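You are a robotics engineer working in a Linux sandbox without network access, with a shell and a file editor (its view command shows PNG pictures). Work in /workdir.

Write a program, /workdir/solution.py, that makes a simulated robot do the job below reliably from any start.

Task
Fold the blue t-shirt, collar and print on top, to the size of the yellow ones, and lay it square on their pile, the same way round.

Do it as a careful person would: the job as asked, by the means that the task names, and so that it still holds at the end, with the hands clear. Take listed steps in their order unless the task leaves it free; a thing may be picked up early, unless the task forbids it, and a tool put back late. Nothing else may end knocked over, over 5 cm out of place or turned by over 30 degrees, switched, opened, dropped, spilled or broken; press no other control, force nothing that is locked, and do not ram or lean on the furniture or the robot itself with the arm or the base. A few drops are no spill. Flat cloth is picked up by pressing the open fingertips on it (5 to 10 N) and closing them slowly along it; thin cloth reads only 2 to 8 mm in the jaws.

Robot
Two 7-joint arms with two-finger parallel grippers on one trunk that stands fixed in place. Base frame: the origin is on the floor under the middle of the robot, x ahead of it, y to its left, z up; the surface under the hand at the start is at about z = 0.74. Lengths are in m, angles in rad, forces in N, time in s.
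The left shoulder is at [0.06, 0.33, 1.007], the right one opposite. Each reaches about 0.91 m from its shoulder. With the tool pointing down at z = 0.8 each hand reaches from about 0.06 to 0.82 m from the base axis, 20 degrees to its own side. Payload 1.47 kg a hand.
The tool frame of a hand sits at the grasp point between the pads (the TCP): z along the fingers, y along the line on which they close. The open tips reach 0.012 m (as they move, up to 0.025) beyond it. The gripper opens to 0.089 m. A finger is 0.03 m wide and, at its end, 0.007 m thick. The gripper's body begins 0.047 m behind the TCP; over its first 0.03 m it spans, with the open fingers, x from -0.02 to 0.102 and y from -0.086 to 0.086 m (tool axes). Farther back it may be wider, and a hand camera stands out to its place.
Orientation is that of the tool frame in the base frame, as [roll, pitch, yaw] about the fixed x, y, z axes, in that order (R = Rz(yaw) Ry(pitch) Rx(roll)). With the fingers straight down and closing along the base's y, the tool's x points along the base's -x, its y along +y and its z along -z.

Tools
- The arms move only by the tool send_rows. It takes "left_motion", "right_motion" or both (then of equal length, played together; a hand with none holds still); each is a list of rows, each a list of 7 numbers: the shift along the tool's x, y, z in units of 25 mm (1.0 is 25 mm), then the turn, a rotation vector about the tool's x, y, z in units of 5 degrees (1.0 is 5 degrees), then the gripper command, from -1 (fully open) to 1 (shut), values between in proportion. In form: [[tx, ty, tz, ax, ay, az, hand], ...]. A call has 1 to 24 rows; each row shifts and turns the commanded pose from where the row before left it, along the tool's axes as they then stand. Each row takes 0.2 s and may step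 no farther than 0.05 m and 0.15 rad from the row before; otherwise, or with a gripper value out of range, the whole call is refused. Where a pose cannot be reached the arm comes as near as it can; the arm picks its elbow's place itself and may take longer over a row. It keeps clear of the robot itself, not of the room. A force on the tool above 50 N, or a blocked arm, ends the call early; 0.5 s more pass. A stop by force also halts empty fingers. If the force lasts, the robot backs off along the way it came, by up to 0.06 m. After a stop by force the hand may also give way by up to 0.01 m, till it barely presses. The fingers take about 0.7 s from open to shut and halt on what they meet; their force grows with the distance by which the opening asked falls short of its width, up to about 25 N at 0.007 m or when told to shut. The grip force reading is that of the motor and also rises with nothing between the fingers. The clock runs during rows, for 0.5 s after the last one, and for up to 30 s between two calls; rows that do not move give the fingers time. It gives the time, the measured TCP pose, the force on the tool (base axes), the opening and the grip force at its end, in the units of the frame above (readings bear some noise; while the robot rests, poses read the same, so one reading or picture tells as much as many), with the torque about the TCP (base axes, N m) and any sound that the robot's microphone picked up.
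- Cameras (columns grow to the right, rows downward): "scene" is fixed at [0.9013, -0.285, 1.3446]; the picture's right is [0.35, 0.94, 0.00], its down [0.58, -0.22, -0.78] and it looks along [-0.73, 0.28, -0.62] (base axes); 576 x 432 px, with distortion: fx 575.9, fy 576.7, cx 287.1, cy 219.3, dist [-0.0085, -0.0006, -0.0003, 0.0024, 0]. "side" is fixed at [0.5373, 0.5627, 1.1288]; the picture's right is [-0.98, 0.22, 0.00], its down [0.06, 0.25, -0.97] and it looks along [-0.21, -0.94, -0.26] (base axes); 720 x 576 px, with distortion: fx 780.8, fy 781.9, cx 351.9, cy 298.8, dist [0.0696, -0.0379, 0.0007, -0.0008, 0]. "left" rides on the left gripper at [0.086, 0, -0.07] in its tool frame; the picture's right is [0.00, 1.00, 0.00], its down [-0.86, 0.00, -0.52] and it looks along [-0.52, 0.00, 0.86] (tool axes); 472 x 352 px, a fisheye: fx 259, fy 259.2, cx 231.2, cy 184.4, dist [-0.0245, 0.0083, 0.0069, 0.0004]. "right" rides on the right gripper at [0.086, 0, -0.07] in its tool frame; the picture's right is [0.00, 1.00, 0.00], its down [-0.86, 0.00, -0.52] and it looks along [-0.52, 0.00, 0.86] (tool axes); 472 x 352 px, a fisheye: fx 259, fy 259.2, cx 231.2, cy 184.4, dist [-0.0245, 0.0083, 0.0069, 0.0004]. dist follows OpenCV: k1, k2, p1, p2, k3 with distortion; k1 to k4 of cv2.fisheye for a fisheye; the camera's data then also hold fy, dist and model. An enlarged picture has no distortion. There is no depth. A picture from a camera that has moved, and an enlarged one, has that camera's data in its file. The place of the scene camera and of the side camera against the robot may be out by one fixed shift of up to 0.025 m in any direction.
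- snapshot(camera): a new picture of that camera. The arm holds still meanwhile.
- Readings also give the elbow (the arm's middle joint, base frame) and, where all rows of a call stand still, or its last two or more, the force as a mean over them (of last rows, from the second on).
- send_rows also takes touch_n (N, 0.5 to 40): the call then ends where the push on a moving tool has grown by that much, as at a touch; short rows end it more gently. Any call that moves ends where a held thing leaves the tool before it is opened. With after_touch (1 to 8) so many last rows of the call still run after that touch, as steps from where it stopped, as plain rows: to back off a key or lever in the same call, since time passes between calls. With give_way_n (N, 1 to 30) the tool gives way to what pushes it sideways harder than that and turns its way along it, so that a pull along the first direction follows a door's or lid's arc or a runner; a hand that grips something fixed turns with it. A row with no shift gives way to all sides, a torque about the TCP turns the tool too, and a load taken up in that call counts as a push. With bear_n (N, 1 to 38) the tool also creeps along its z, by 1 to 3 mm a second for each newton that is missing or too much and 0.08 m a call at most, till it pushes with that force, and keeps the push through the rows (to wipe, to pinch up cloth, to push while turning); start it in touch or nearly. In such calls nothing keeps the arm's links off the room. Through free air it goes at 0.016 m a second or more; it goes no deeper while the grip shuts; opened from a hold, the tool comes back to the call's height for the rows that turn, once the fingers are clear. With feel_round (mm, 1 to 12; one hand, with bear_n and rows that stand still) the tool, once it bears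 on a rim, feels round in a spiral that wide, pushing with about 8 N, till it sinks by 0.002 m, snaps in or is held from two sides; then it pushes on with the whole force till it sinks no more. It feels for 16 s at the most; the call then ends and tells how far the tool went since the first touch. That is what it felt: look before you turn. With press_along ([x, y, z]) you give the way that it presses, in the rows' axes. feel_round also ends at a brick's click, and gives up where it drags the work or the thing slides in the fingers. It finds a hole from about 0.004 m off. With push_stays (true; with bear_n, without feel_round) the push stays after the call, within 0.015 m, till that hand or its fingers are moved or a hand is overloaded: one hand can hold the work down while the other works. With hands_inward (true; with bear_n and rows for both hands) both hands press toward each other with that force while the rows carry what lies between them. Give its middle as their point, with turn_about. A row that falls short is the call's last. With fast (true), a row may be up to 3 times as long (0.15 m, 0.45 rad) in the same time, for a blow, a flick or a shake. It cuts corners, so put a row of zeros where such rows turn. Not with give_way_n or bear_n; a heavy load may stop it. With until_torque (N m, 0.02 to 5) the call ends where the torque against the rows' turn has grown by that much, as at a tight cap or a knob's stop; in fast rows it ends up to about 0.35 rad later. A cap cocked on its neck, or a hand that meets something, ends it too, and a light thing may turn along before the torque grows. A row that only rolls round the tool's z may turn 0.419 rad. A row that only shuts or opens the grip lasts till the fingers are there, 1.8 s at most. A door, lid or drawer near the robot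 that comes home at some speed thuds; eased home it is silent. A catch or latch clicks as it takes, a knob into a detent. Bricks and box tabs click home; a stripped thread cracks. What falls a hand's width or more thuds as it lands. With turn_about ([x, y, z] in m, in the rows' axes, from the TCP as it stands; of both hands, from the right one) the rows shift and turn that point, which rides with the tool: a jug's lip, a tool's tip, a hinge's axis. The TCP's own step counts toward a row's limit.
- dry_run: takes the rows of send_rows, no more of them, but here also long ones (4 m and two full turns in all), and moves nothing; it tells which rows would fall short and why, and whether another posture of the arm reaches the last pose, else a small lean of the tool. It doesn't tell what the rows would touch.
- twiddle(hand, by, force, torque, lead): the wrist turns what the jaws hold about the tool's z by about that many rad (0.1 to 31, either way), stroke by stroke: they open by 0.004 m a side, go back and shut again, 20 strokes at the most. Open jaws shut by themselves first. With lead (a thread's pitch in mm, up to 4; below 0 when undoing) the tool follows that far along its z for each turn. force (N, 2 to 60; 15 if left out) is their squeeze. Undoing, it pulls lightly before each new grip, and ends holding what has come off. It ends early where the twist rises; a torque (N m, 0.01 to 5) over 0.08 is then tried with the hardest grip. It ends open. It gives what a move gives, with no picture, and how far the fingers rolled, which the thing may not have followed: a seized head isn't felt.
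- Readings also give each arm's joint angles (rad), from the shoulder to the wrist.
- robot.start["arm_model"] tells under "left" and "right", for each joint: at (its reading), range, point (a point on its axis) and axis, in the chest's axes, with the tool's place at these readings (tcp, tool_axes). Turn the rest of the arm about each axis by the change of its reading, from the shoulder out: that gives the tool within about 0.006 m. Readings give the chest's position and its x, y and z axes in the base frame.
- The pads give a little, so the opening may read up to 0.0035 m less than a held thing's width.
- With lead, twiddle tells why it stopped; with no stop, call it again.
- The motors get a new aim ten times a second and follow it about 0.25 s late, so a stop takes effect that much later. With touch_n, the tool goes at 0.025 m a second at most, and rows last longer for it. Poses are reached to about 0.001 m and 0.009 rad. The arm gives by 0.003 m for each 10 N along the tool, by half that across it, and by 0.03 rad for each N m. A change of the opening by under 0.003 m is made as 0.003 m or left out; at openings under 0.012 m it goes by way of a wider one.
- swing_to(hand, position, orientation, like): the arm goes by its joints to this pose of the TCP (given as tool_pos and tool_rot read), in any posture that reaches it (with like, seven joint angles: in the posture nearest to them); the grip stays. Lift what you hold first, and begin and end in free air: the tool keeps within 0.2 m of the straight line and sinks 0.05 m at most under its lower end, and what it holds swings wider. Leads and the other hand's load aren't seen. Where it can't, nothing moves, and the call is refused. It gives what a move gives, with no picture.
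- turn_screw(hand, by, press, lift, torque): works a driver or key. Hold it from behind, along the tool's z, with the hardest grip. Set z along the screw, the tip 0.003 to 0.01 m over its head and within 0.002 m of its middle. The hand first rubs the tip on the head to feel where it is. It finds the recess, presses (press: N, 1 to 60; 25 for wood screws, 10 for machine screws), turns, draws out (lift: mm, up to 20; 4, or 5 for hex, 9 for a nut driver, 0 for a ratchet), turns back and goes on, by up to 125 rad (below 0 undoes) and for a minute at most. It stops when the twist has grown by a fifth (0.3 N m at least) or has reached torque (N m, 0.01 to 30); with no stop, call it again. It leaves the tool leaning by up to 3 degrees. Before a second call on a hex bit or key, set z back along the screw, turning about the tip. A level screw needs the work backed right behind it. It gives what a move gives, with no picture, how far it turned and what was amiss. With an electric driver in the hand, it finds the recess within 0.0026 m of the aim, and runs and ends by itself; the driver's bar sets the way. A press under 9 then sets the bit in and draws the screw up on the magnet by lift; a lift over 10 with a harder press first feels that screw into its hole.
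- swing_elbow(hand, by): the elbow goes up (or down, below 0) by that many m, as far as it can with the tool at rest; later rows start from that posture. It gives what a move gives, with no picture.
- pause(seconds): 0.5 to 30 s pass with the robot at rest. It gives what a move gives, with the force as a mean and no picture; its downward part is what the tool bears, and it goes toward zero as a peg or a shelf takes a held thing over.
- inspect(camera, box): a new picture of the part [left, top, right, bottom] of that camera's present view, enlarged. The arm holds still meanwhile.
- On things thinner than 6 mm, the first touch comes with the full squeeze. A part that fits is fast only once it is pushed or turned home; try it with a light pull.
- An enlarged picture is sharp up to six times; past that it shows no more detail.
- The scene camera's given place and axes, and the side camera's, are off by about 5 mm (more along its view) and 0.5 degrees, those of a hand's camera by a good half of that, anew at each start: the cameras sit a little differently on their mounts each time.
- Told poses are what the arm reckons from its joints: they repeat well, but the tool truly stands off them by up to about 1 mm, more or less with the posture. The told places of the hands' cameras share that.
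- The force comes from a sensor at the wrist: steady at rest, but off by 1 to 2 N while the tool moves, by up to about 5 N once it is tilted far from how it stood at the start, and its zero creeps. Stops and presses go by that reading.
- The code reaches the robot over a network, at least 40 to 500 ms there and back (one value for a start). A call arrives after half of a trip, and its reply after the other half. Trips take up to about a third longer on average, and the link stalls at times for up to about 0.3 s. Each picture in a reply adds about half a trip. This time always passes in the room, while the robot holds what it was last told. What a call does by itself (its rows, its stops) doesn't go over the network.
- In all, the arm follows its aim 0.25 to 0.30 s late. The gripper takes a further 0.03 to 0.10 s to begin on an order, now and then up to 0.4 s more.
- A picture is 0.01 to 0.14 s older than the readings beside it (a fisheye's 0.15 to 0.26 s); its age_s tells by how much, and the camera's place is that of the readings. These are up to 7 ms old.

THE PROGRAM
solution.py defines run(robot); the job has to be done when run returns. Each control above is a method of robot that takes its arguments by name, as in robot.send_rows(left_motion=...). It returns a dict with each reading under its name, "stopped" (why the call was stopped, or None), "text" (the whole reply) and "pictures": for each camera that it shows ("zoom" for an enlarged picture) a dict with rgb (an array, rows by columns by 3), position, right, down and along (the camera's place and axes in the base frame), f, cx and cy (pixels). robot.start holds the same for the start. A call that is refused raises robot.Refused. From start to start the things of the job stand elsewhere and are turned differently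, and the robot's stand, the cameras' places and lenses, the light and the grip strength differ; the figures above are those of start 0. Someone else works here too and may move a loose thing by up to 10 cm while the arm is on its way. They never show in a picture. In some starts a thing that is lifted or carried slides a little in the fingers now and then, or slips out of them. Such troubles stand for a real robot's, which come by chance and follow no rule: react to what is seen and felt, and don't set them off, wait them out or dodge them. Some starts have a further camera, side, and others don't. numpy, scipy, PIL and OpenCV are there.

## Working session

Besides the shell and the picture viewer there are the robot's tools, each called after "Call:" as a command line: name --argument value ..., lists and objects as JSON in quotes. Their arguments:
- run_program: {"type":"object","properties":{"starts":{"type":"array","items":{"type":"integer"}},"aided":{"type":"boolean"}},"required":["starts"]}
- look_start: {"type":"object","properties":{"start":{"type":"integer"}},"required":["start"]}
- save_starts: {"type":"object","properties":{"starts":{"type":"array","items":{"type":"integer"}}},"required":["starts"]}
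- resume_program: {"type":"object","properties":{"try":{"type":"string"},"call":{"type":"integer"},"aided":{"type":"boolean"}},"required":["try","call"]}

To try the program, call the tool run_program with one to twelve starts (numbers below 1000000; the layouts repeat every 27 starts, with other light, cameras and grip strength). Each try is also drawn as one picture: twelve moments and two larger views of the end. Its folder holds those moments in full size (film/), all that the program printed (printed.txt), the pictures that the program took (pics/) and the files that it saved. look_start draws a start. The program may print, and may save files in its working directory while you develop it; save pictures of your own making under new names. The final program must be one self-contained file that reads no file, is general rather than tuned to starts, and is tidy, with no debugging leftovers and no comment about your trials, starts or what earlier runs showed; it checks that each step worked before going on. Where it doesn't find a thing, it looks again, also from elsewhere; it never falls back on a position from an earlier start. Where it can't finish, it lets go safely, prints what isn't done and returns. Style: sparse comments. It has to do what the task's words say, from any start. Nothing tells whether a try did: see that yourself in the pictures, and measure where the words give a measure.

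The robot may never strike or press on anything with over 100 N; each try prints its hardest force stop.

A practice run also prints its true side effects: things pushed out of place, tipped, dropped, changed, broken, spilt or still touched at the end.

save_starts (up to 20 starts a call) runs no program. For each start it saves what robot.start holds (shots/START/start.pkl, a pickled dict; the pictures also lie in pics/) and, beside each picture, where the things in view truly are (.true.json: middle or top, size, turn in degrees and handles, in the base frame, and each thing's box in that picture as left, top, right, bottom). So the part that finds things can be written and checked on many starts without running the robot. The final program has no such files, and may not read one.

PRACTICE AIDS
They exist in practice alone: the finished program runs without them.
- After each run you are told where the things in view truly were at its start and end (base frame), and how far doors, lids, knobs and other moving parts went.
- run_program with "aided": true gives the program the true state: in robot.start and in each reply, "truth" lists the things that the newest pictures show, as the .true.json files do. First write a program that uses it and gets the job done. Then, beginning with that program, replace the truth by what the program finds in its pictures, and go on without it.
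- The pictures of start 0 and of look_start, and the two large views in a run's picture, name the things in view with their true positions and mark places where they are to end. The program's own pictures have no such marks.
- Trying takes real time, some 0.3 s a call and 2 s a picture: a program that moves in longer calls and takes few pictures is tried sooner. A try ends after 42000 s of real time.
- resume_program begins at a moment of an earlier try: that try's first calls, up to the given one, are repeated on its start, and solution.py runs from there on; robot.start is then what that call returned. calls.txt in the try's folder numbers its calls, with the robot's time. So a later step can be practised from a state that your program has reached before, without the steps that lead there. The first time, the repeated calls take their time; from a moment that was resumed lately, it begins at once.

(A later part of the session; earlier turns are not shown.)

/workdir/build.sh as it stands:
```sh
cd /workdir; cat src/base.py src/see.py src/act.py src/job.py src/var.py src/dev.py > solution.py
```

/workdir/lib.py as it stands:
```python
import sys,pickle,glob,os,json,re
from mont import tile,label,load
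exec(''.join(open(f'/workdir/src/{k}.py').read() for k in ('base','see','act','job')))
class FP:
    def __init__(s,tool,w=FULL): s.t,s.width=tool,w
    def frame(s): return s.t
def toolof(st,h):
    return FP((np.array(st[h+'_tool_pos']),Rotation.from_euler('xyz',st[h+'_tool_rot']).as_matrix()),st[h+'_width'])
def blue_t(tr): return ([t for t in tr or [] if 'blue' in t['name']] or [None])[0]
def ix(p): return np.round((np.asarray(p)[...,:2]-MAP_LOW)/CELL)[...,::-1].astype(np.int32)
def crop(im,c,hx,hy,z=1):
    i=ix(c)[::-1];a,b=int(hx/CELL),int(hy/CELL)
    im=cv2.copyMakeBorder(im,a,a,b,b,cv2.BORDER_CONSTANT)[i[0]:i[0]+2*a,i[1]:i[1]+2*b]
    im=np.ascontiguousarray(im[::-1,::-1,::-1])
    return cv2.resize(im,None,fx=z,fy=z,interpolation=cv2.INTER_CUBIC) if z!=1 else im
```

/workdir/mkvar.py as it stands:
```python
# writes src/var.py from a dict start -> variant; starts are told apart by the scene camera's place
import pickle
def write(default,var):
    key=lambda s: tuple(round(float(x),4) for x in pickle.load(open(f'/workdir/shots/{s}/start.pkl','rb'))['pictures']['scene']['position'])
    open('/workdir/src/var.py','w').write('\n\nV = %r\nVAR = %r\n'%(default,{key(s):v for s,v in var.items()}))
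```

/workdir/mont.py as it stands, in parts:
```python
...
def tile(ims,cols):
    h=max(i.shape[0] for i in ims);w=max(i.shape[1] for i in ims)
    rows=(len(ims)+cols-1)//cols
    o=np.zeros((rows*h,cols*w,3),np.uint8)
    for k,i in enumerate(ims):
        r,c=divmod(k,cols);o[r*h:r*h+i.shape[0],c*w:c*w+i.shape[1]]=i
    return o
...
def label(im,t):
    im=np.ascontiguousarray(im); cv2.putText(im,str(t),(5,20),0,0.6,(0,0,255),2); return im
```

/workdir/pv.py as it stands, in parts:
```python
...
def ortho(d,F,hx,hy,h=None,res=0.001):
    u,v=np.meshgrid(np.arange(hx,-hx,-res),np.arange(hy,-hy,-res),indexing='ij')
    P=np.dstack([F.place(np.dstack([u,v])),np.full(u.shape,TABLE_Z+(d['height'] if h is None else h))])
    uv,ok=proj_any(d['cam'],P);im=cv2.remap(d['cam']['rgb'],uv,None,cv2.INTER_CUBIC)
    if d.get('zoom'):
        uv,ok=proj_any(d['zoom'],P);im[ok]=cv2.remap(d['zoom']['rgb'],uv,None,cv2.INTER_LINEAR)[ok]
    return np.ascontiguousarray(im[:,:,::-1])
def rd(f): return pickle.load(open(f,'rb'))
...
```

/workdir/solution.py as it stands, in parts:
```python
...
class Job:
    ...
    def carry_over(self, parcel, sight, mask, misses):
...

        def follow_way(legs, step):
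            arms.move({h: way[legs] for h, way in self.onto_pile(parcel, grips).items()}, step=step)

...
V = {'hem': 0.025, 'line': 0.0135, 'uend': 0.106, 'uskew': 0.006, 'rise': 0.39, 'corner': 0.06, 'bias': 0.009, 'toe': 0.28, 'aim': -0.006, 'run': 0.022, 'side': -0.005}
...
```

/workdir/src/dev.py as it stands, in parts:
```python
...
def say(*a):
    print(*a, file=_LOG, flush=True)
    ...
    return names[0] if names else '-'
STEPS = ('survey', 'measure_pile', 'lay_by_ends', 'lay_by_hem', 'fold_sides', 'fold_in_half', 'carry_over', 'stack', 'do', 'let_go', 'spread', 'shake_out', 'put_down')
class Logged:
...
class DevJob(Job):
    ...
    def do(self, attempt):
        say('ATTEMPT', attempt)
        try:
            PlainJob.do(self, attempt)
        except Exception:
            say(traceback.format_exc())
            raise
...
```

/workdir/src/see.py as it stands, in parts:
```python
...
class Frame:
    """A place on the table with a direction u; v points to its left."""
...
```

View /workdir/v/a.png

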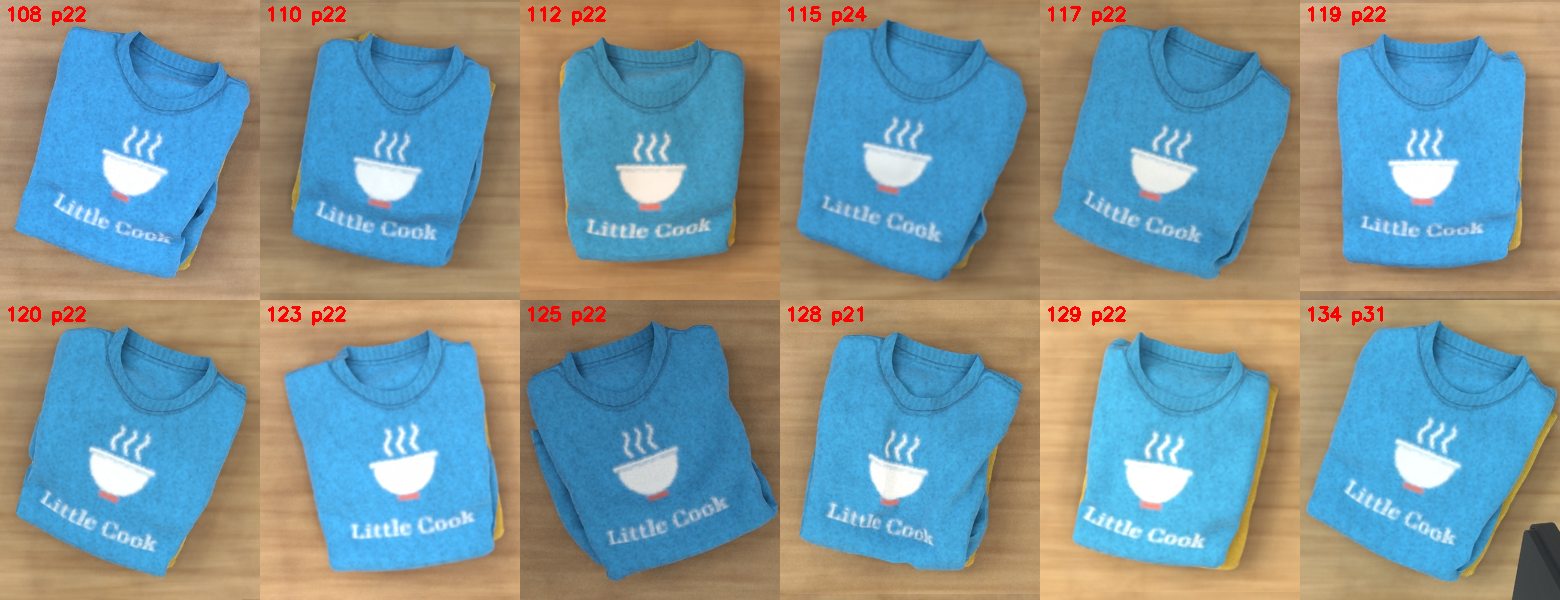

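Call:
save_starts --starts '[162,163,164,165,166,167,168,169,170,181,182,187]'

```text
shots/162: start.pkl, pics/000_scene.true.json, pics/000_right.true.json, pics/000_left.true.json, pics/000_side.true.json
shots/163: start.pkl, pics/000_scene.true.json, pics/000_right.true.json, pics/000_left.true.json, pics/000_side.true.json
shots/164: start.pkl, pics/000_scene.true.json, pics/000_right.true.json, pics/000_left.true.json, pics/000_side.true.json
shots/165: start.pkl, pics/000_scene.true.json, pics/000_right.true.json, pics/000_left.true.json, pics/000_side.true.json
shots/166: start.pkl, pics/000_scene.true.json, pics/000_right.true.json, pics/000_left.true.json, pics/000_side.true.json
shots/167: start.pkl, pics/000_scene.true.json, pics/000_right.true.json, pics/000_left.true.json, pics/000_side.true.json
shots/168: start.pkl, pics/000_scene.true.json, pics/000_right.true.json, pics/000_left.true.json, pics/000_side.true.json
shots/169: start.pkl, pics/000_scene.true.json, pics/000_right.true.json, pics/000_left.true.json, pics/000_side.true.json
shots/170: start.pkl, pics/000_scene.true.json, pics/000_right.true.json, pics/000_left.true.json, pics/000_side.true.json
shots/181: start.pkl, pics/000_scene.true.json, pics/000_right.true.json, pics/000_left.true.json, pics/000_side.true.json
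shots/182: start.pkl, pics/000_scene.true.json, pics/000_right.true.json, pics/000_left.true.json, pics/000_side.true.json
shots/187: start.pkl, pics/000_scene.true.json, pics/000_right.true.json, pics/000_left.true.json, pics/000_side.true.json
```

```bash
cd /workdir && python - <<'EOF'
s=open('src/dev.py').read()
s=s.replace("        say('ATTEMPT', attempt)\n","        say('ATTEMPT', attempt)\n        if attempt >= V.get('tries', 3): raise RuntimeError('enough')\n")
open('src/dev.py','w').write(s)
import mkvar
mkvar.write(dict(hem=.025,line=.0135,uend=.106,uskew=.006,rise=.39,corner=.06,bias=.009,toe=.28,aim=-.006,run=.022,side=-.005),
 {163:dict(fault='parcel'),164:dict(fault='final'),182:dict(fault='final'),
  165:dict(fault=('lay_by_ends',1,3,['left'])),166:dict(fault=('lay_by_hem',1,3,['right'])),
  167:dict(fault=('fold_in_half',1,4,['left'])),168:dict(fault=('follow_way',1,3,['left'])),170:dict(fault=('lay_by_hem',1,3,['left','right']))})
EOF
sh build.sh; python fake5.py 0 | cut -c1-200; cp solution.py old/sol_020.py
```

```text
0 room 0.60 -0.21   0 e0.084 p0.040 l0.0r0.0/25 room 0.70 -0.15   5 e0.063 p0.040 l0.0r0.0/116 r0.0 r0.0 l0.2r0.2/69 l0.2r0.2/47 
```

Call:
run_program --starts '[162,163,164,165,166,167,168,169,170,181,182,187]' --aided true

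```text
start 162: the program ran to its end; ended at 280 s after 127 calls; force stops 0; side effects: none; picture: runs/021_start162/film.png
truly, at the start (base frame, m): blue t-shirt middle [0.548, -0.096, 0.772], its own corners (two of the hem, then the upper outer ends) [[0.469, -0.101, 0.741], [0.541, -0.092, 0.741], [0.598, -0.194, 0.741], [0.492, -0.019, 0.741]], the middle of its top edge [0.632, -0.117, 0.745], 20% lying open; folded yellow t-shirt middle [0.468, 0.173, 0.771], turned -106.0 degrees; folded yellow t-shirt middle [0.477, 0.174, 0.75], turned -109.0 degrees
truly, at the end (base frame, m): blue t-shirt middle [0.603, -0.126, 0.764], its own corners (two of the hem, then the upper outer ends) [[0.652, -0.089, 0.744], [0.645, -0.088, 0.742], [0.631, -0.137, 0.761], [0.578, -0.161, 0.753]], the middle of its top edge [0.71, -0.164, 0.742], 21% lying open
Attempt 1 failed: the shirt is not folded square to the size of the others.
    return umr_maximum(a, axis, None, out, keepdims, initial, where)
ValueError: zero-size array to reduction operation maximum which has no identity

start 163: the program ran to its end; ended at 373 s after 184 calls; force stops 0; side effects: none; picture: runs/021_start163/film.png
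truly, at the start (base frame, m): blue t-shirt middle [0.587, -0.058, 0.772], its own corners (two of the hem, then the upper outer ends) [[0.509, -0.073, 0.741], [0.58, -0.055, 0.741], [0.649, -0.149, 0.741], [0.522, 0.011, 0.741]], the middle of its top edge [0.673, -0.07, 0.745], 21% lying open; folded yellow t-shirt middle [0.61, 0.265, 0.771], turned -80.0 degrees; folded yellow t-shirt middle [0.621, 0.277, 0.75], turned -83.0 degrees
truly, at the end (base frame, m): blue t-shirt middle [0.766, -0.06, 0.753], its own corners (two of the hem, then the upper outer ends) [[0.788, -0.057, 0.75], [0.796, -0.081, 0.752], [0.81, 0.0, 0.76], [0.834, -0.112, 0.742]], the middle of its top edge [0.902, -0.066, 0.742], 29% lying open; folded yellow t-shirt middle [0.61, 0.265, 0.771], turned -80.0 degrees; folded yellow t-shirt middle [0.621, 0.277, 0.75], turned -83.0 degrees
Attempt 1 failed: forced.
Attempt 2 failed: a hand did not get to its place.
Attempt 3 failed: a hand did not get to its place.
 if attempt >= V.get('tries', 3): raise RuntimeError('enough')
                                     ^^^^^^^^^^^^^^^^^^^^^^^^^^^^
RuntimeError: enough

start 164: the program ran to its end; ended at 503 s after 247 calls; force stops 0; side effects: none; picture: runs/021_start164/film.png
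truly, at the start (base frame, m): blue t-shirt middle [0.501, 0.045, 0.772], its own corners (two of the hem, then the upper outer ends) [[0.422, 0.044, 0.741], [0.495, 0.049, 0.741], [0.546, -0.056, 0.741], [0.45, 0.125, 0.741]], the middle of its top edge [0.584, 0.019, 0.745], 21% lying open; folded yellow t-shirt middle [0.508, 0.323, 0.771], turned -104.0 degrees; folded yellow t-shirt middle [0.517, 0.323, 0.75], turned -106.0 degrees
truly, at the end (base frame, m): blue t-shirt middle [0.486, 0.321, 0.795], its own corners (two of the hem, then the upper outer ends) [[0.551, 0.351, 0.799], [0.512, 0.327, 0.792], [0.552, 0.276, 0.799], [0.536, 0.303, 0.783]], the middle of its top edge [0.6, 0.285, 0.783], 30% lying open
Attempt 1 failed: forced.
Attempt 2 failed: the hem was not caught by its corners.
The blue t-shirt lies folded on the pile.

start 165: the program ran to its end; ended at 327 s after 135 calls; force stops 0; side effects: none; picture: runs/021_start165/film.png
truly, at the start (base frame, m): blue t-shirt middle [0.47, -0.144, 0.772], its own corners (two of the hem, then the upper outer ends) [[0.392, -0.131, 0.741], [0.464, -0.139, 0.741], [0.497, -0.251, 0.741], [0.433, -0.057, 0.741]], the middle of its top edge [0.547, -0.184, 0.745], 21% lying open; folded yellow t-shirt middle [0.552, 0.112, 0.771], turned -88.0 degrees; folded yellow t-shirt middle [0.563, 0.117, 0.75], turned -91.0 degrees
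truly, at the end (base frame, m): blue t-shirt middle [0.482, -0.194, 0.754], its own corners (two of the hem, then the upper outer ends) [[0.268, -0.133, 0.752], [0.271, -0.217, 0.752], [0.499, -0.277, 0.749], [0.495, -0.205, 0.747]], the middle of its top edge [0.676, -0.196, 0.742], 43% lying open
Attempt 1 failed: forced slip.
Attempt 2 failed: the shirt does not lie flat on its face.
Attempt 3 failed: the arms would meet.
 if attempt >= V.get('tries', 3): raise RuntimeError('enough')
                                     ^^^^^^^^^^^^^^^^^^^^^^^^^^^^
RuntimeError: enough

start 166: the program ran to its end; ended at 253 s after 117 calls; force stops 0; side effects: none; picture: runs/021_start166/film.png
truly, at the start (base frame, m): blue t-shirt middle [0.515, -0.133, 0.772], its own corners (two of the hem, then the upper outer ends) [[0.444, -0.169, 0.741], [0.507, -0.132, 0.741], [0.6, -0.204, 0.741], [0.434, -0.085, 0.741]], the middle of its top edge [0.601, -0.12, 0.745], 21% lying open; folded yellow t-shirt middle [0.558, 0.152, 0.771], turned -88.0 degrees; folded yellow t-shirt middle [0.568, 0.156, 0.75], turned -91.0 degrees
truly, at the end (base frame, m): blue t-shirt middle [0.526, -0.195, 0.745], its own corners (two of the hem, then the upper outer ends) [[0.68, -0.391, 0.744], [0.41, -0.417, 0.744], [0.304, -0.164, 0.741], [0.666, -0.057, 0.757]], the middle of its top edge [0.493, -0.009, 0.746], 87% lying open
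Attempt 1 failed: forced slip.
Attempt 2 failed: a hand did not get to its place.
Attempt 3 failed: a hand did not get to its place.
 if attempt >= V.get('tries', 3): raise RuntimeError('enough')
                                     ^^^^^^^^^^^^^^^^^^^^^^^^^^^^
RuntimeError: enough

start 167: the program ran to its end; ended at 564 s after 263 calls; force stops 0; side effects: none; picture: runs/021_start167/film.png
truly, at the start (base frame, m): blue t-shirt middle [0.529, -0.01, 0.772], its own corners (two of the hem, then the upper outer ends) [[0.45, -0.004, 0.741], [0.523, -0.005, 0.741], [0.565, -0.115, 0.741], [0.486, 0.074, 0.741]], the middle of its top edge [0.609, -0.044, 0.745], 20% lying open; folded yellow t-shirt middle [0.476, 0.31, 0.771], turned -88.0 degrees; folded yellow t-shirt middle [0.487, 0.315, 0.75], turned -90.0 degrees
truly, at the end (base frame, m): blue t-shirt middle [0.466, 0.306, 0.797], its own corners (two of the hem, then the upper outer ends) [[0.546, 0.342, 0.785], [0.525, 0.255, 0.784], [0.517, 0.311, 0.791], [0.457, 0.326, 0.787]], the middle of its top edge [0.582, 0.298, 0.783], 28% lying open
Attempt 1 failed: forced slip.
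Attempt 2 failed: the arms would meet.
The blue t-shirt lies folded on the pile.

start 168: the program ran to its end; ended at 717 s after 337 calls; force stops 0; side effects: none; picture: runs/021_start168/film.png
truly, at the start (base frame, m): blue t-shirt middle [0.46, -0.067, 0.772], its own corners (two of the hem, then the upper outer ends) [[0.383, -0.049, 0.741], [0.455, -0.061, 0.741], [0.481, -0.175, 0.741], [0.429, 0.022, 0.741]], the middle of its top edge [0.535, -0.112, 0.745], 21% lying open; folded yellow t-shirt middle [0.427, 0.23, 0.771], turned -114.0 degrees; folded yellow t-shirt middle [0.437, 0.234, 0.75], turned -117.0 degrees
truly, at the end (base frame, m): blue t-shirt middle [0.58, -0.152, 0.747], its own corners (two of the hem, then the upper outer ends) [[0.389, 0.005, 0.747], [0.381, -0.302, 0.751], [0.651, -0.394, 0.765], [0.676, 0.085, 0.751]], the middle of its top edge [0.725, -0.161, 0.742], 78% lying open
Attempt 1 failed: forced slip.
Attempt 2 failed: the arms would meet.
Attempt 3 failed: the shirt could not be spread.
 if attempt >= V.get('tries', 3): raise RuntimeError('enough')
                                     ^^^^^^^^^^^^^^^^^^^^^^^^^^^^
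RuntimeError: enough

start 169: the program ran to its end; ended at 268 s after 122 calls; force stops 0; side effects: none; picture: runs/021_start169/film.png
truly, at the start (base frame, m): blue t-shirt middle [0.678, -0.233, 0.772], its own corners (two of the hem, then the upper outer ends) [[0.601, -0.252, 0.741], [0.671, -0.231, 0.741], [0.745, -0.321, 0.741], [0.61, -0.168, 0.741]], the middle of its top edge [0.765, -0.24, 0.745], 20% lying open; folded yellow t-shirt middle [0.61, 0.046, 0.771], turned -106.0 degrees; folded yellow t-shirt middle [0.62, 0.047, 0.75], turned -108.0 degrees
truly, at the end (base frame, m): blue t-shirt middle [0.593, 0.052, 0.794], its own corners (two of the hem, then the upper outer ends) [[0.652, 0.036, 0.784], [0.632, 0.015, 0.788], [0.666, 0.073, 0.799], [0.651, 0.03, 0.793]], the middle of its top edge [0.715, 0.011, 0.783], 30% lying open
The blue t-shirt lies folded on the pile.

start 170: the program ran to its end; ended at 346 s after 155 calls; force stops 0; side effects: none; picture: runs/021_start170/film.png
truly, at the start (base frame, m): blue t-shirt middle [0.483, -0.006, 0.772], its own corners (two of the hem, then the upper outer ends) [[0.405, -0.016, 0.741], [0.476, -0.003, 0.741], [0.539, -0.102, 0.741], [0.424, 0.067, 0.741]], the middle of its top edge [0.568, -0.024, 0.745], 20% lying open; folded yellow t-shirt middle [0.496, 0.293, 0.771], turned -72.0 degrees; folded yellow t-shirt middle [0.505, 0.304, 0.75], turned -74.0 degrees
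truly, at the end (base frame, m): blue t-shirt middle [0.482, 0.287, 0.795], its own corners (two of the hem, then the upper outer ends) [[0.521, 0.318, 0.789], [0.528, 0.273, 0.787], [0.528, 0.322, 0.807], [0.53, 0.273, 0.793]], the middle of its top edge [0.602, 0.319, 0.783], 29% lying open
Attempt 1 failed: forced slip.
The blue t-shirt lies folded on the pile.

start 181: the program ran to its end; ended at 281 s after 133 calls; force stops 0; side effects: none; picture: runs/021_start181/film.png
truly, at the start (base frame, m): blue t-shirt middle [0.42, 0.319, 0.772], its own corners (two of the hem, then the upper outer ends) [[0.342, 0.304, 0.741], [0.412, 0.321, 0.741], [0.482, 0.228, 0.741], [0.355, 0.388, 0.741]], the middle of its top edge [0.506, 0.308, 0.745], 20% lying open; folded yellow t-shirt middle [0.36, 0.548, 0.771], turned -81.0 degrees; folded yellow t-shirt middle [0.371, 0.559, 0.75], turned -84.0 degrees
truly, at the end (base frame, m): blue t-shirt middle [0.351, 0.542, 0.799], its own corners (two of the hem, then the upper outer ends) [[0.411, 0.562, 0.811], [0.407, 0.54, 0.809], [0.371, 0.574, 0.812], [0.361, 0.571, 0.805]], the middle of its top edge [0.468, 0.564, 0.791], 27% lying open; folded yellow t-shirt middle [0.36, 0.548, 0.771], turned -81.0 degrees; folded yellow t-shirt middle [0.371, 0.559, 0.75], turned -84.0 degrees
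The blue t-shirt lies folded on the pile.

start 182: the program ran to its end; ended at 373 s after 179 calls; force stops 0; side effects: none; picture: runs/021_start182/film.png
truly, at the start (base frame, m): blue t-shirt middle [0.644, 0.163, 0.772], its own corners (two of the hem, then the upper outer ends) [[0.566, 0.177, 0.741], [0.638, 0.168, 0.741], [0.669, 0.055, 0.741], [0.609, 0.25, 0.741]], the middle of its top edge [0.72, 0.121, 0.745], 21% lying open; folded yellow t-shirt middle [0.631, 0.395, 0.771], turned -100.0 degrees; folded yellow t-shirt middle [0.641, 0.392, 0.75], turned -102.0 degrees
truly, at the end (base frame, m): blue t-shirt middle [0.596, 0.018, 0.753], its own corners (two of the hem, then the upper outer ends) [[0.758, -0.036, 0.744], [0.796, 0.004, 0.759], [0.493, 0.113, 0.748], [0.581, -0.014, 0.741]], the middle of its top edge [0.458, 0.029, 0.742], 46% lying open
Attempt 1 failed: forced.
Attempt 2 failed: the arms would meet.
Attempt 3 failed: the arms would meet.
 if attempt >= V.get('tries', 3): raise RuntimeError('enough')
                                     ^^^^^^^^^^^^^^^^^^^^^^^^^^^^
RuntimeError: enough

start 187: the program ran to its end; ended at 285 s after 115 calls; force stops 0; side effects: none; picture: runs/021_start187/film.png
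truly, at the start (base frame, m): blue t-shirt middle [0.604, -0.038, 0.772], its own corners (two of the hem, then the upper outer ends) [[0.525, -0.034, 0.741], [0.598, -0.033, 0.741], [0.642, -0.141, 0.741], [0.558, 0.045, 0.741]], the middle of its top edge [0.685, -0.07, 0.745], 20% lying open; folded yellow t-shirt middle [0.625, 0.233, 0.771], turned -113.0 degrees; folded yellow t-shirt middle [0.634, 0.238, 0.75], turned -116.0 degrees
truly, at the end (base frame, m): blue t-shirt middle [0.609, 0.239, 0.794], its own corners (two of the hem, then the upper outer ends) [[0.681, 0.239, 0.792], [0.654, 0.213, 0.791], [0.639, 0.197, 0.805], [0.662, 0.196, 0.786]], the middle of its top edge [0.723, 0.189, 0.783], 31% lying open
The blue t-shirt lies folded on the pile.
```

```bash
cd /workdir; for s in 162 163 164 165 166 167 168 169 170 181 182 187; do echo "== $s"; grep -E '^(ATTEMPT|CHECK|PILE MOVED|Trouble|ValueError|.*Trouble:)' runs/021_start$s/log.txt | cut -c1-150; done; python ms.py 021
```

```text
== 162
ATTEMPT 0
CHECK stack table [209. 155.] fill 0.84 up True pile [232. 191.] 
<run_path>.Trouble: the shirt is not folded square to the size of the others
ATTEMPT 1
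CHECK shake_out table [208. 156.] fill 0.83 up True pile [232. 191.] 
ValueError: zero-size array to reduction operation maximum which has no identity
ValueError: zero-size array to reduction operation maximum which has no identity
== 163
ATTEMPT 0
CHECK stack table [245. 175.] fill 0.92 up True pile [230. 189.] 
<run_path>.Trouble: forced
ATTEMPT 1
CHECK shake_out table [247. 177.] fill 0.91 up True pile [230. 189.] 
CHECK shake_out table [251. 177.] fill 0.92 up True pile [230. 189.] 
CHECK shake_out table [250. 178.] fill 0.92 up True pile [230. 189.] 
<run_path>.Trouble: a hand did not get to its place
ATTEMPT 2
<run_path>.Trouble: a hand did not get to its place
ATTEMPT 3
== 164
ATTEMPT 0
CHECK stack table [235. 189.] fill 0.88 up True pile [227. 188.] 
CHECK stack laid [220. 200.] fill 0.90 up True pile [227. 188.] ('edges', [[-7.0, -4.0], [1.0, 16.0]], 'angle -0.9')
<run_path>.Trouble: forced
ATTEMPT 1
CHECK shake_out laid [220. 200.] fill 0.90 up True pile [227. 188.] ('edges', [[-7.0, -4.0], [1.0, 16.0]], 'angle -0.0')
<run_path>.Trouble: the hem was not caught by its corners
ATTEMPT 2
CHECK shake_out table [423. 393.] fill 0.77 up False pile [227. 188.] 
CHECK stack table [240. 194.] fill 0.86 up True pile [227. 188.] 
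CHECK stack laid [239. 201.] fill 0.87 up True pile [227. 188.] ('edges', [[-1.0, -0.0], [14.0, 15.0]], 'angle -2.8')
== 165
ATTEMPT 0
<run_path>.Trouble: forced slip
ATTEMPT 1
CHECK shake_out table [204. 297.] fill 0.55 up False pile [226. 190.] 
<run_path>.Trouble: the shirt does not lie flat on its face
ATTEMPT 2
CHECK shake_out table [427. 366.] fill 0.66 up True pile [226. 190.] 
<run_path>.Trouble: the arms would meet
ATTEMPT 3
== 166
ATTEMPT 0
<run_path>.Trouble: forced slip
ATTEMPT 1
CHECK shake_out table [317. 240.] fill 0.58 up False pile [228. 190.] 
<run_path>.Trouble: a hand did not get to its place
ATTEMPT 2
CHECK shake_out table [393. 414.] fill 0.77 up False pile [228. 190.] 
<run_path>.Trouble: a hand did not get to its place
ATTEMPT 3
== 167
ATTEMPT 0
<run_path>.Trouble: forced slip
ATTEMPT 1
CHECK shake_out table [216. 231.] fill 0.73 up True pile [228. 190.] 
<run_path>.Trouble: the arms would meet
ATTEMPT 2
CHECK shake_out table [207. 341.] fill 0.68 up False pile [228. 190.] 
CHECK stack table [219. 198.] fill 0.87 up True pile [228. 188.] 
CHECK stack laid [218. 214.] fill 0.88 up True pile [228. 188.] ('edges', [[-4.0, 4.0], [-6.0, 22.0]], 'angle 0.0')
== 168
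ATTEMPT 0
CHECK stack table [233. 182.] fill 0.90 up True pile [230. 190.] 
<run_path>.Trouble: forced slip
ATTEMPT 1
CHECK shake_out table [222. 170.] fill 0.77 up False pile [230. 190.] 
<run_path>.Trouble: the arms would meet
ATTEMPT 2
CHECK shake_out table [287. 206.] fill 0.69 up False pile [230. 190.] 
<run_path>.Trouble: the shirt could not be spread
ATTEMPT 3
== 169
ATTEMPT 0
CHECK stack table [242. 177.] fill 0.93 up True pile [225. 187.] 
CHECK stack laid [236. 200.] fill 0.88 up True pile [225. 187.] ('edges', [[0.0, 9.0], [11.0, 5.0]], 'angle 1.3')
== 170
ATTEMPT 0
<run_path>.Trouble: forced slip
ATTEMPT 1
CHECK shake_out table [175. 374.] fill 0.68 up False pile [229. 189.] 
CHECK stack table [237. 189.] fill 0.83 up True pile [229. 189.] 
CHECK stack laid [235. 195.] fill 0.88 up True pile [229. 189.] ('edges', [[1.0, -4.0], [6.0, 10.0]], 'angle 0.0')
== 181
ATTEMPT 0
CHECK stack table [237. 196.] fill 0.90 up True pile [231. 190.] 
CHECK stack table [235. 197.] fill 0.88 up True pile [231. 190.] 
CHECK stack laid [223. 197.] fill 0.88 up True pile [231. 190.] ('edges', [[0.0, 4.0], [-6.0, 6.0]], 'angle 5.3')
== 182
ATTEMPT 0
CHECK stack table [240. 180.] fill 0.90 up True pile [230. 190.] 
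CHECK stack laid [234. 185.] fill 0.86 up True pile [230. 190.] ('edges', [[-2.0, -5.0], [5.0, 2.0]], 'angle -3.2')
<run_path>.Trouble: forced
ATTEMPT 1
CHECK shake_out laid [233. 186.] fill 0.86 up True pile [230. 190.] ('edges', [[-2.0, -5.0], [5.0, 2.0]], 'angle -2.9')
CHECK shake_out laid [236. 185.] fill 0.86 up True pile [230. 190.] ('edges', [[1.0, -5.0], [5.0, 1.0]], 'angle -3.5')
<run_path>.Trouble: the arms would meet
ATTEMPT 2
CHECK shake_out table [452. 164.] fill 0.80 up True pile [230. 190.] 
<run_path>.Trouble: the arms would meet
ATTEMPT 3
== 187
ATTEMPT 0
CHECK stack table [238. 192.] fill 0.86 up True pile [230. 191.] 
CHECK stack laid [231. 216.] fill 0.87 up True pile [230. 191.] ('edges', [[-5.0, 2.0], [7.0, 23.0]], 'angle -0.7')
   162( 0) strip 122 169 159 113 106  92 | parcel 208x154 f0.83 139 141 125
   163( 1) strip 160 162 154 149 145 133 | parcel 243x174 f0.92 166 170 170
   164( 2) strip 162 158 152 146 150 130 | parcel 234x188 f0.88 167 182 188 | final 243x204 f0.87 a -2 189 201 190 out far  1 near 13 left  6 right  9
   165( 3) strip 244 371 353 240 204 156
   166( 4)
   167( 5) strip 152 166 168 158 164 134 | parcel 219x197 f0.87 178 196 190 | final 221x218 f0.87 a  0 210 208 192 out far -1 near -5 left  8 right 20
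   168( 6) strip 162 165 162 156 151 129 | parcel 232x181 f0.89 172 176 169
   169( 7) strip 163 166 164 161 155 144 | parcel 241x176 f0.92 167 173 174 | final 240x203 f0.87 a  0 201 191 176 out far -1 near 13 left 12 right  2
   170( 8) strip 148 154 155 156 153 143 | parcel 235x187 f0.84 145 168 181 | final 236x195 f0.88 a  0 178 186 184 out far  0 near  7 left -3 right 10
   181(19) strip 160 166 163 159 152 139 | parcel 236x195 f0.90 178 194 188 | final 223x198 f0.88 a  3 191 195 174 out far -2 near  0 left 10 right  1
   182(20) strip 162 170 164 160 156 140 | parcel 238x177 f0.91 167 177 167 | final 234x187 f0.86 a -1 187 174 158 out far  3 near  2 left -2 right  2
   187(25) strip 154 158 166 172 166 138 | parcel 237x191 f0.86 159 176 190 | final 234x218 f0.87 a -1 210 207 190 out far -2 near  8 left  9 right 19
```

```bash
cd /workdir && for s in 162 163 164 165 166 167 168 170 182; do echo "== $s"; grep -E '^(ATTEMPT|PINCH|  File|FOUND blue)' runs/021_start$s/log.txt | awk '/^PINCH/{printf "%s:%s ", $2,$3; next} /^FOUND/{printf "[%s] ", $3; next} /File/{printf "<%s> ", $NF; next} {printf "\n%s ", $0}' | sed 's/lay_by_//g; s/True/+/g; s/False/-/g'; echo; done
```

```text
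== 162

ATTEMPT 0 [4] ends:+ [7] hem:+ [10] fold_sides:+ [12] fold_sides:+ [14] fold_in_half:+ [18] <do> <do> <stack> 
ATTEMPT 1 [19] shake_out:+ [22] <do> <do> <spread> <hem> <extreme> <_amax> <run> <run> <do> <do> <spread> <hem> <extreme> <_amax> 
== 163

ATTEMPT 0 [4] ends:+ [7] hem:+ [10] fold_sides:+ [12] fold_sides:+ [14] fold_in_half:+ [18] <do> <do> <stack> <find_parcel> 
ATTEMPT 1 [19] shake_out:- [22] shake_out:- [25] shake_out:- [28] ends:- [31] ends:- <do> <do> <spread> <find> <find> <look> <travel> <move> <move> 
ATTEMPT 2 <do> <do> <shake_out> <find_parcel> <find_parcel> <find> <find> <look> <travel> <move> <move> 
ATTEMPT 3 <run> <run> <do> 
== 164

ATTEMPT 0 [4] ends:+ [7] hem:+ [10] fold_sides:+ [12] fold_sides:+ [14] fold_in_half:+ [18] carry_over:+ [22] <do> <do> <stack> <find_parcel> 
ATTEMPT 1 [23] shake_out:+ [26] hem:+ <do> <do> <spread> <hem> 
ATTEMPT 2 [29] [30] hem:+ [33] fold_sides:+ [35] fold_sides:+ [37] fold_in_half:+ [41] carry_over:+ [45] 
== 165

ATTEMPT 0 [4] ends:+ <do> <do> <spread> <ends> <move> 
ATTEMPT 1 [7] [8] ends:+ [11] hem:- [14] ends:+ [17] hem:+ [20] <do> <do> <fold_in_half> <fold_sides> 
ATTEMPT 2 [21] shake_out:+ [23] <do> <do> <spread> <hem> <pinch> <pinch> <move> <move> 
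ATTEMPT 3 <run> <run> <do> 
== 166

ATTEMPT 0 [4] ends:+ [7] hem:+ <do> <do> <spread> <hem> <move> 
ATTEMPT 1 [10] [11] ends:+ [14] ends:+ [17] <do> <do> <spread> <hem> <pinch> <pinch> <move> <move> 
ATTEMPT 2 [18] [19] <do> <do> <spread> <hem> <pinch> <pinch> <move> <move> 
ATTEMPT 3 <run> <run> <do> 
== 167

ATTEMPT 0 [4] ends:+ [7] hem:+ [10] fold_sides:+ [12] fold_sides:+ [14] fold_in_half:+ <do> <do> <fold_in_half> <move> 
ATTEMPT 1 [17] [18] ends:+ [21] ends:+ <do> <do> <spread> <ends> <move> <move> 
ATTEMPT 2 [24] [25] ends:+ [28] ends:+ [31] hem:+ [34] fold_sides:+ [36] fold_sides:+ [38] fold_in_half:+ [42] carry_over:+ [46] 
== 168

ATTEMPT 0 [4] ends:+ [7] hem:+ [10] fold_sides:+ [12] fold_sides:+ [14] fold_in_half:+ [18] carry_over:+ <do> <do> <stack> <carry_over> <follow_way> <move> 
ATTEMPT 1 [21] [22] ends:+ <do> <do> <spread> <ends> <move> <move> 
ATTEMPT 2 [25] [26] ends:+ [29] ends:+ [32] ends:+ [35] ends:+ [38] ends:+ [41] ends:+ [44] ends:+ [47] ends:+ [50] ends:+ [53] ends:+ [56] ends:+ [59] ends:+ <do> <do> <spread> 
ATTEMPT 3 <run> <run> <do> 
== 170

ATTEMPT 0 [4] ends:+ [7] hem:+ <do> <do> <spread> <hem> <move> 
ATTEMPT 1 [10] [11] ends:+ [14] hem:+ [17] fold_sides:+ [19] fold_sides:+ [21] fold_in_half:+ [25] carry_over:+ [29] 
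== 182

ATTEMPT 0 [4] ends:+ [7] hem:+ [10] fold_sides:+ [12] fold_sides:+ [14] fold_in_half:+ [18] carry_over:+ [21] <do> <do> <stack> <find_parcel> 
ATTEMPT 1 [22] shake_out:- [25] shake_out:+ [27] <do> <do> <spread> <hem> <pinch> <pinch> <move> <move> 
ATTEMPT 2 [28] shake_out:+ [30] <do> <do> <spread> <hem> <pinch> <pinch> <move> <move> 
ATTEMPT 3 <run> <run> <do> 
```

```bash
cd /workdir && python pv.py 021 162,187,169,181 '*_blue' all 0.28 0.28 8 0.0028
```

```text
(no output)
```

View /workdir/v/a.png

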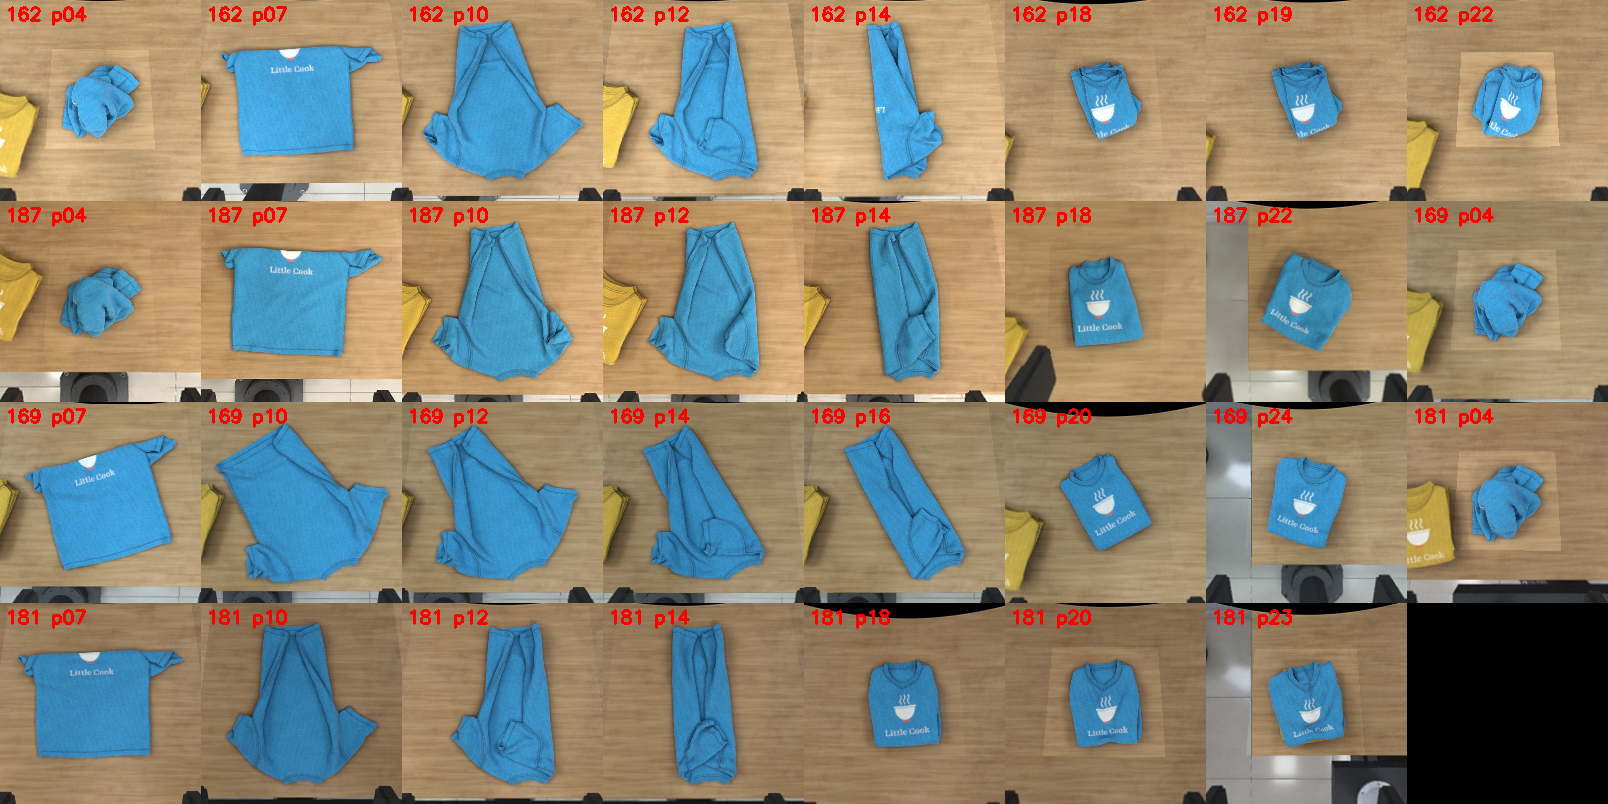

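```bash
cd /workdir && python pv.py 021 162,187,164,167 'fold_sides_blue' 0,1,2 0.25 0.25 6 0.0019; grep -E 'fold_sides' runs/021_start162/log.txt | cut -c1-200 | sed -n 1,40p
```

```text
 52 fold_sides send_[18] t=124.3 real=3 L 0.301 0.469 1.175 w0.0353 F0 q-0.1,-0.6,0.5 | R 0.463 -0.166 1.184 w0.0889 F1 q2.1,0.8,-0.1 
 53 fold_sides swing[0] t=127.7 real=3 L 0.300 0.469 1.175 w0.0353 F0 q-0.1,-0.6,0.5 | R 0.463 -0.166 1.184 w0.0889 F1 q0.5,-0.3,0.5 
 54 fold_sides pause[0] t=128.9 real=1 L 0.300 0.469 1.175 w0.0353 F0 q-0.1,-0.6,0.5 | R 0.463 -0.166 1.184 w0.0889 F1 q0.5,-0.3,0.5 
 57 fold_sides send_[10] t=133.2 real=3 L 0.299 0.469 1.175 w0.0353 F0 q-0.1,-0.6,0.5 | R 0.453 -0.399 0.945 w0.0319 F0 q0.2,-0.2,-0.2 
 58 fold_sides send_[4] t=135.5 real=2 L 0.299 0.470 1.175 w0.0353 F0 q-0.1,-0.6,0.5 | R 0.452 -0.399 0.845 w0.0319 F0 q0.2,-0.0,-0.3 
 60 fold_sides send_[3] t=137.2 real=6 L 0.299 0.470 1.175 w0.0353 F0 q-0.1,-0.6,0.5 | R 0.452 -0.401 0.772 w0.0319 F0 q0.2,0.2,-0.4 
 61 fold_sides send_[6] t=139.9 real=33 L 0.299 0.470 1.175 w0.0353 F0 q-0.1,-0.6,0.5 | R 0.453 -0.399 0.767 w0.0023 F6 q0.2,0.2,-0.4 
PINCH fold_sides True {'r': ([0.452, -0.4], -172, [0.0, 0.0], 0.0023)} gap 0.430
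 62 fold_sides send_[17] t=144.1 real=55 L 0.299 0.470 1.175 w0.0353 F0 q-0.1,-0.6,0.5 | R 0.390 -0.125 0.779 w0.0023 F0 q0.5,0.1,0.4 
 63 fold_sides send_[7] t=146.4 real=18 L 0.299 0.470 1.175 w0.0353 F0 q-0.1,-0.6,0.5 | R 0.386 -0.096 0.899 w0.0319 F0 q0.5,-0.1,0.5 
 64 fold_sides send_[8] t=148.8 real=2 L 0.299 0.470 1.175 w0.0353 F0 q-0.1,-0.6,0.5 | R 0.458 -0.186 1.184 w0.0889 F1 q0.5,-0.4,0.4 
 65 fold_sides pause[0] t=150.0 real=1 L 0.299 0.470 1.175 w0.0353 F0 q-0.1,-0.6,0.5 | R 0.458 -0.186 1.184 w0.0889 F1 q0.5,-0.4,0.4 
 67 fold_sides send_[6] t=152.3 real=1 L 0.300 0.469 1.175 w0.0353 F0 q-0.1,-0.6,0.5 | R 0.462 -0.115 1.184 w0.0889 F1 q0.5,-0.2,0.6 
 68 fold_sides pause[0] t=153.5 real=1 L 0.300 0.469 1.175 w0.0353 F0 q-0.1,-0.6,0.5 | R 0.461 -0.116 1.184 w0.0889 F1 q0.5,-0.2,0.6 
 71 fold_sides send_[9] t=156.8 real=2 L 0.300 0.574 1.175 w0.0353 F0 q-0.2,-0.4,0.3 | R 0.424 0.023 0.946 w0.0323 F1 q0.6,0.1,0.6 
 72 fold_sides send_[4] t=158.3 real=1 L 0.300 0.574 1.175 w0.0353 F0 q-0.2,-0.5,0.3 | R 0.422 0.023 0.845 w0.0323 F0 q0.6,0.3,0.7 
 74 fold_sides send_[3] t=160.1 real=7 L 0.300 0.574 1.175 w0.0353 F0 q-0.2,-0.5,0.3 | R 0.424 0.022 0.771 w0.0323 F0 q0.7,0.4,0.7 
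 75 fold_sides send_[6] t=162.8 real=38 L 0.300 0.574 1.175 w0.0353 F0 q-0.2,-0.5,0.3 | R 0.426 0.023 0.767 w0.0027 F7 q0.7,0.4,0.7 
PINCH fold_sides True {'r': ([0.424, 0.023], -171, [0.0, 0.0], 0.0027)} gap 0.301
 76 fold_sides send_[15] t=166.6 real=51 L 0.300 0.574 1.175 w0.0353 F0 q-0.2,-0.5,0.3 | R 0.419 -0.235 0.781 w0.0027 F1 q0.4,0.1,0.1 
 77 fold_sides send_[7] t=168.7 real=31 L 0.300 0.574 1.175 w0.0353 F0 q-0.2,-0.4,0.3 | R 0.423 -0.264 0.899 w0.0319 F1 q0.3,-0.2,0.1 
 78 fold_sides send_[8] t=171.8 real=11 L 0.300 0.470 1.175 w0.0353 F0 q-0.2,-0.6,0.5 | R 0.463 -0.118 1.183 w0.0885 F1 q0.4,-0.2,0.5 
 79 fold_sides pause[0] t=173.0 real=1 L 0.300 0.470 1.175 w0.0353 F0 q-0.2,-0.6,0.5 | R 0.463 -0.118 1.183 w0.0885 F1 q0.4,-0.2,0.5 
 81 fold_sides send_[6] t=176.1 real=2 L 0.300 0.470 1.175 w0.0353 F1 q-0.2,-0.6,0.5 | R 0.461 -0.209 1.185 w0.0885 F1 q0.3,-0.4,0.3 
 82 fold_sides pause[0] t=177.3 real=1 L 0.300 0.470 1.175 w0.0353 F0 q-0.2,-0.6,0.5 | R 0.461 -0.209 1.185 w0.0885 F1 q0.3,-0.4,0.3 
```

View /workdir/v/a.png

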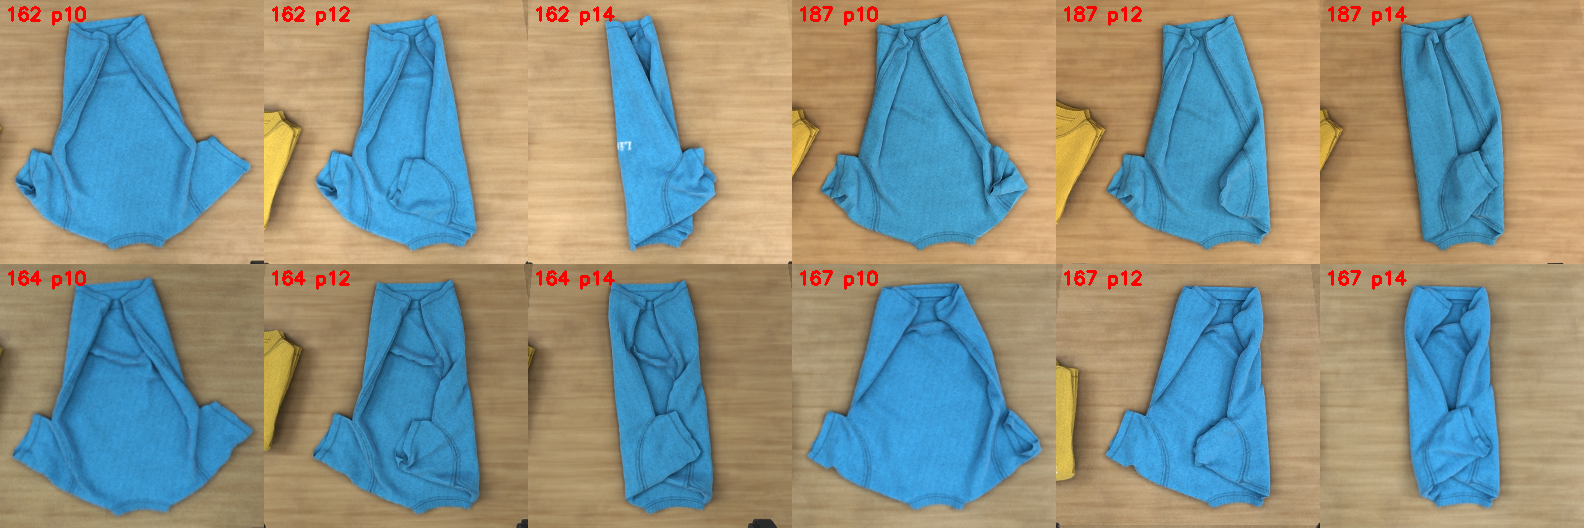

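```bash
cd /workdir && ls runs/021_start162/film runs/021_start162/pics | head -70; sed -n 70,82p runs/021_start162/calls.txt | cut -c1-260
```

```text
runs/021_start162/film:
00_0s.png
01_21s.png
02_37s.png
03_63s.png
04_84s.png
05_103s.png
06_124s.png
07_152s.png
08_182s.png
09_220s.png
10_261s.png
11_280s.png

runs/021_start162/pics:
000_left.json
000_left.png
000_right.json
000_right.png
000_scene.json
000_scene.png
000_side.json
000_side.png
006_right.json
006_right.png
011_left.json
011_left.png
015_left.json
015_left.png
020_left.json
020_left.png
025_right.json
025_right.png
026_zoom.json
026_zoom.png
031_left.json
031_left.png
032_right.json
032_right.png
046_right.json
046_right.png
047_zoom.json
047_zoom.png
051_left.json
051_left.png
052_right.json
052_right.png
073_right.json
073_right.png
074_zoom.json
074_zoom.png
078_right.json
078_right.png
086_right.json
086_right.png
090_right.json
090_right.png
091_zoom.json
091_zoom.png
094_right.json
094_right.png
103_right.json
103_right.png
106_right.json
106_right.png
107_zoom.json
107_zoom.png
111_left.json
111_left.png
112_right.json
70 154.1 s inspect
71 156.8 s send_rows
72 158.3 s send_rows
73 158.6 s snapshot
74 160.1 s send_rows
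75 162.8 s send_rows
76 166.6 s send_rows
77 168.7 s send_rows
78 171.8 s send_rows
79 173.0 s pause
80 173.2 s snapshot
81 176.1 s send_rows
82 177.3 s pause
```

```bash
cd /workdir && python - <<'EOF'
from pv import *
ims=[]
for k in (12,14):
    f=glob.glob(f'runs/021_start162/p{k}_*')[0];d=rd(f)
    ims.append(label(ortho(d,Frame((0.52,-0.16),0),0.25,0.25,res=0.0008),str(k)))
    print(blue_t(d['truth']))
f=glob.glob('runs/021_start162/p13_*')[0];d=rd(f);ims.append(cv2.resize(d['cam']['rgb'][:,60:412,::-1],(625,625)))
cv2.imwrite('v/a.png',tile(ims,3))
EOF
```

```text
{'name': 'blue t-shirt', 'centre': [0.505, -0.141, 0.748], 'corners': [[0.351, -0.036, 0.748], [0.328, -0.26, 0.746], [0.741, -0.193, 0.757], [0.727, -0.071, 0.742]], 'top_z': 0.778, 'own_corners': [[0.701, -0.142, 0.758], [0.701, -0.155, 0.754], [0.389, -0.118, 0.758], [0.417, 0.016, 0.745]], 'lies_open': 0.57, 'neck': [0.31, -0.198, 0.742]}
{'name': 'blue t-shirt', 'centre': [0.507, -0.196, 0.752], 'corners': [[0.302, -0.157, 0.754], [0.339, -0.272, 0.756], [0.741, -0.193, 0.754], [0.729, -0.109, 0.751]], 'top_z': 0.784, 'own_corners': [[0.694, -0.156, 0.746], [0.699, -0.161, 0.755], [0.389, -0.164, 0.752], [0.427, -0.302, 0.752]], 'lies_open': 0.37, 'neck': [0.31, -0.2, 0.742]}
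```

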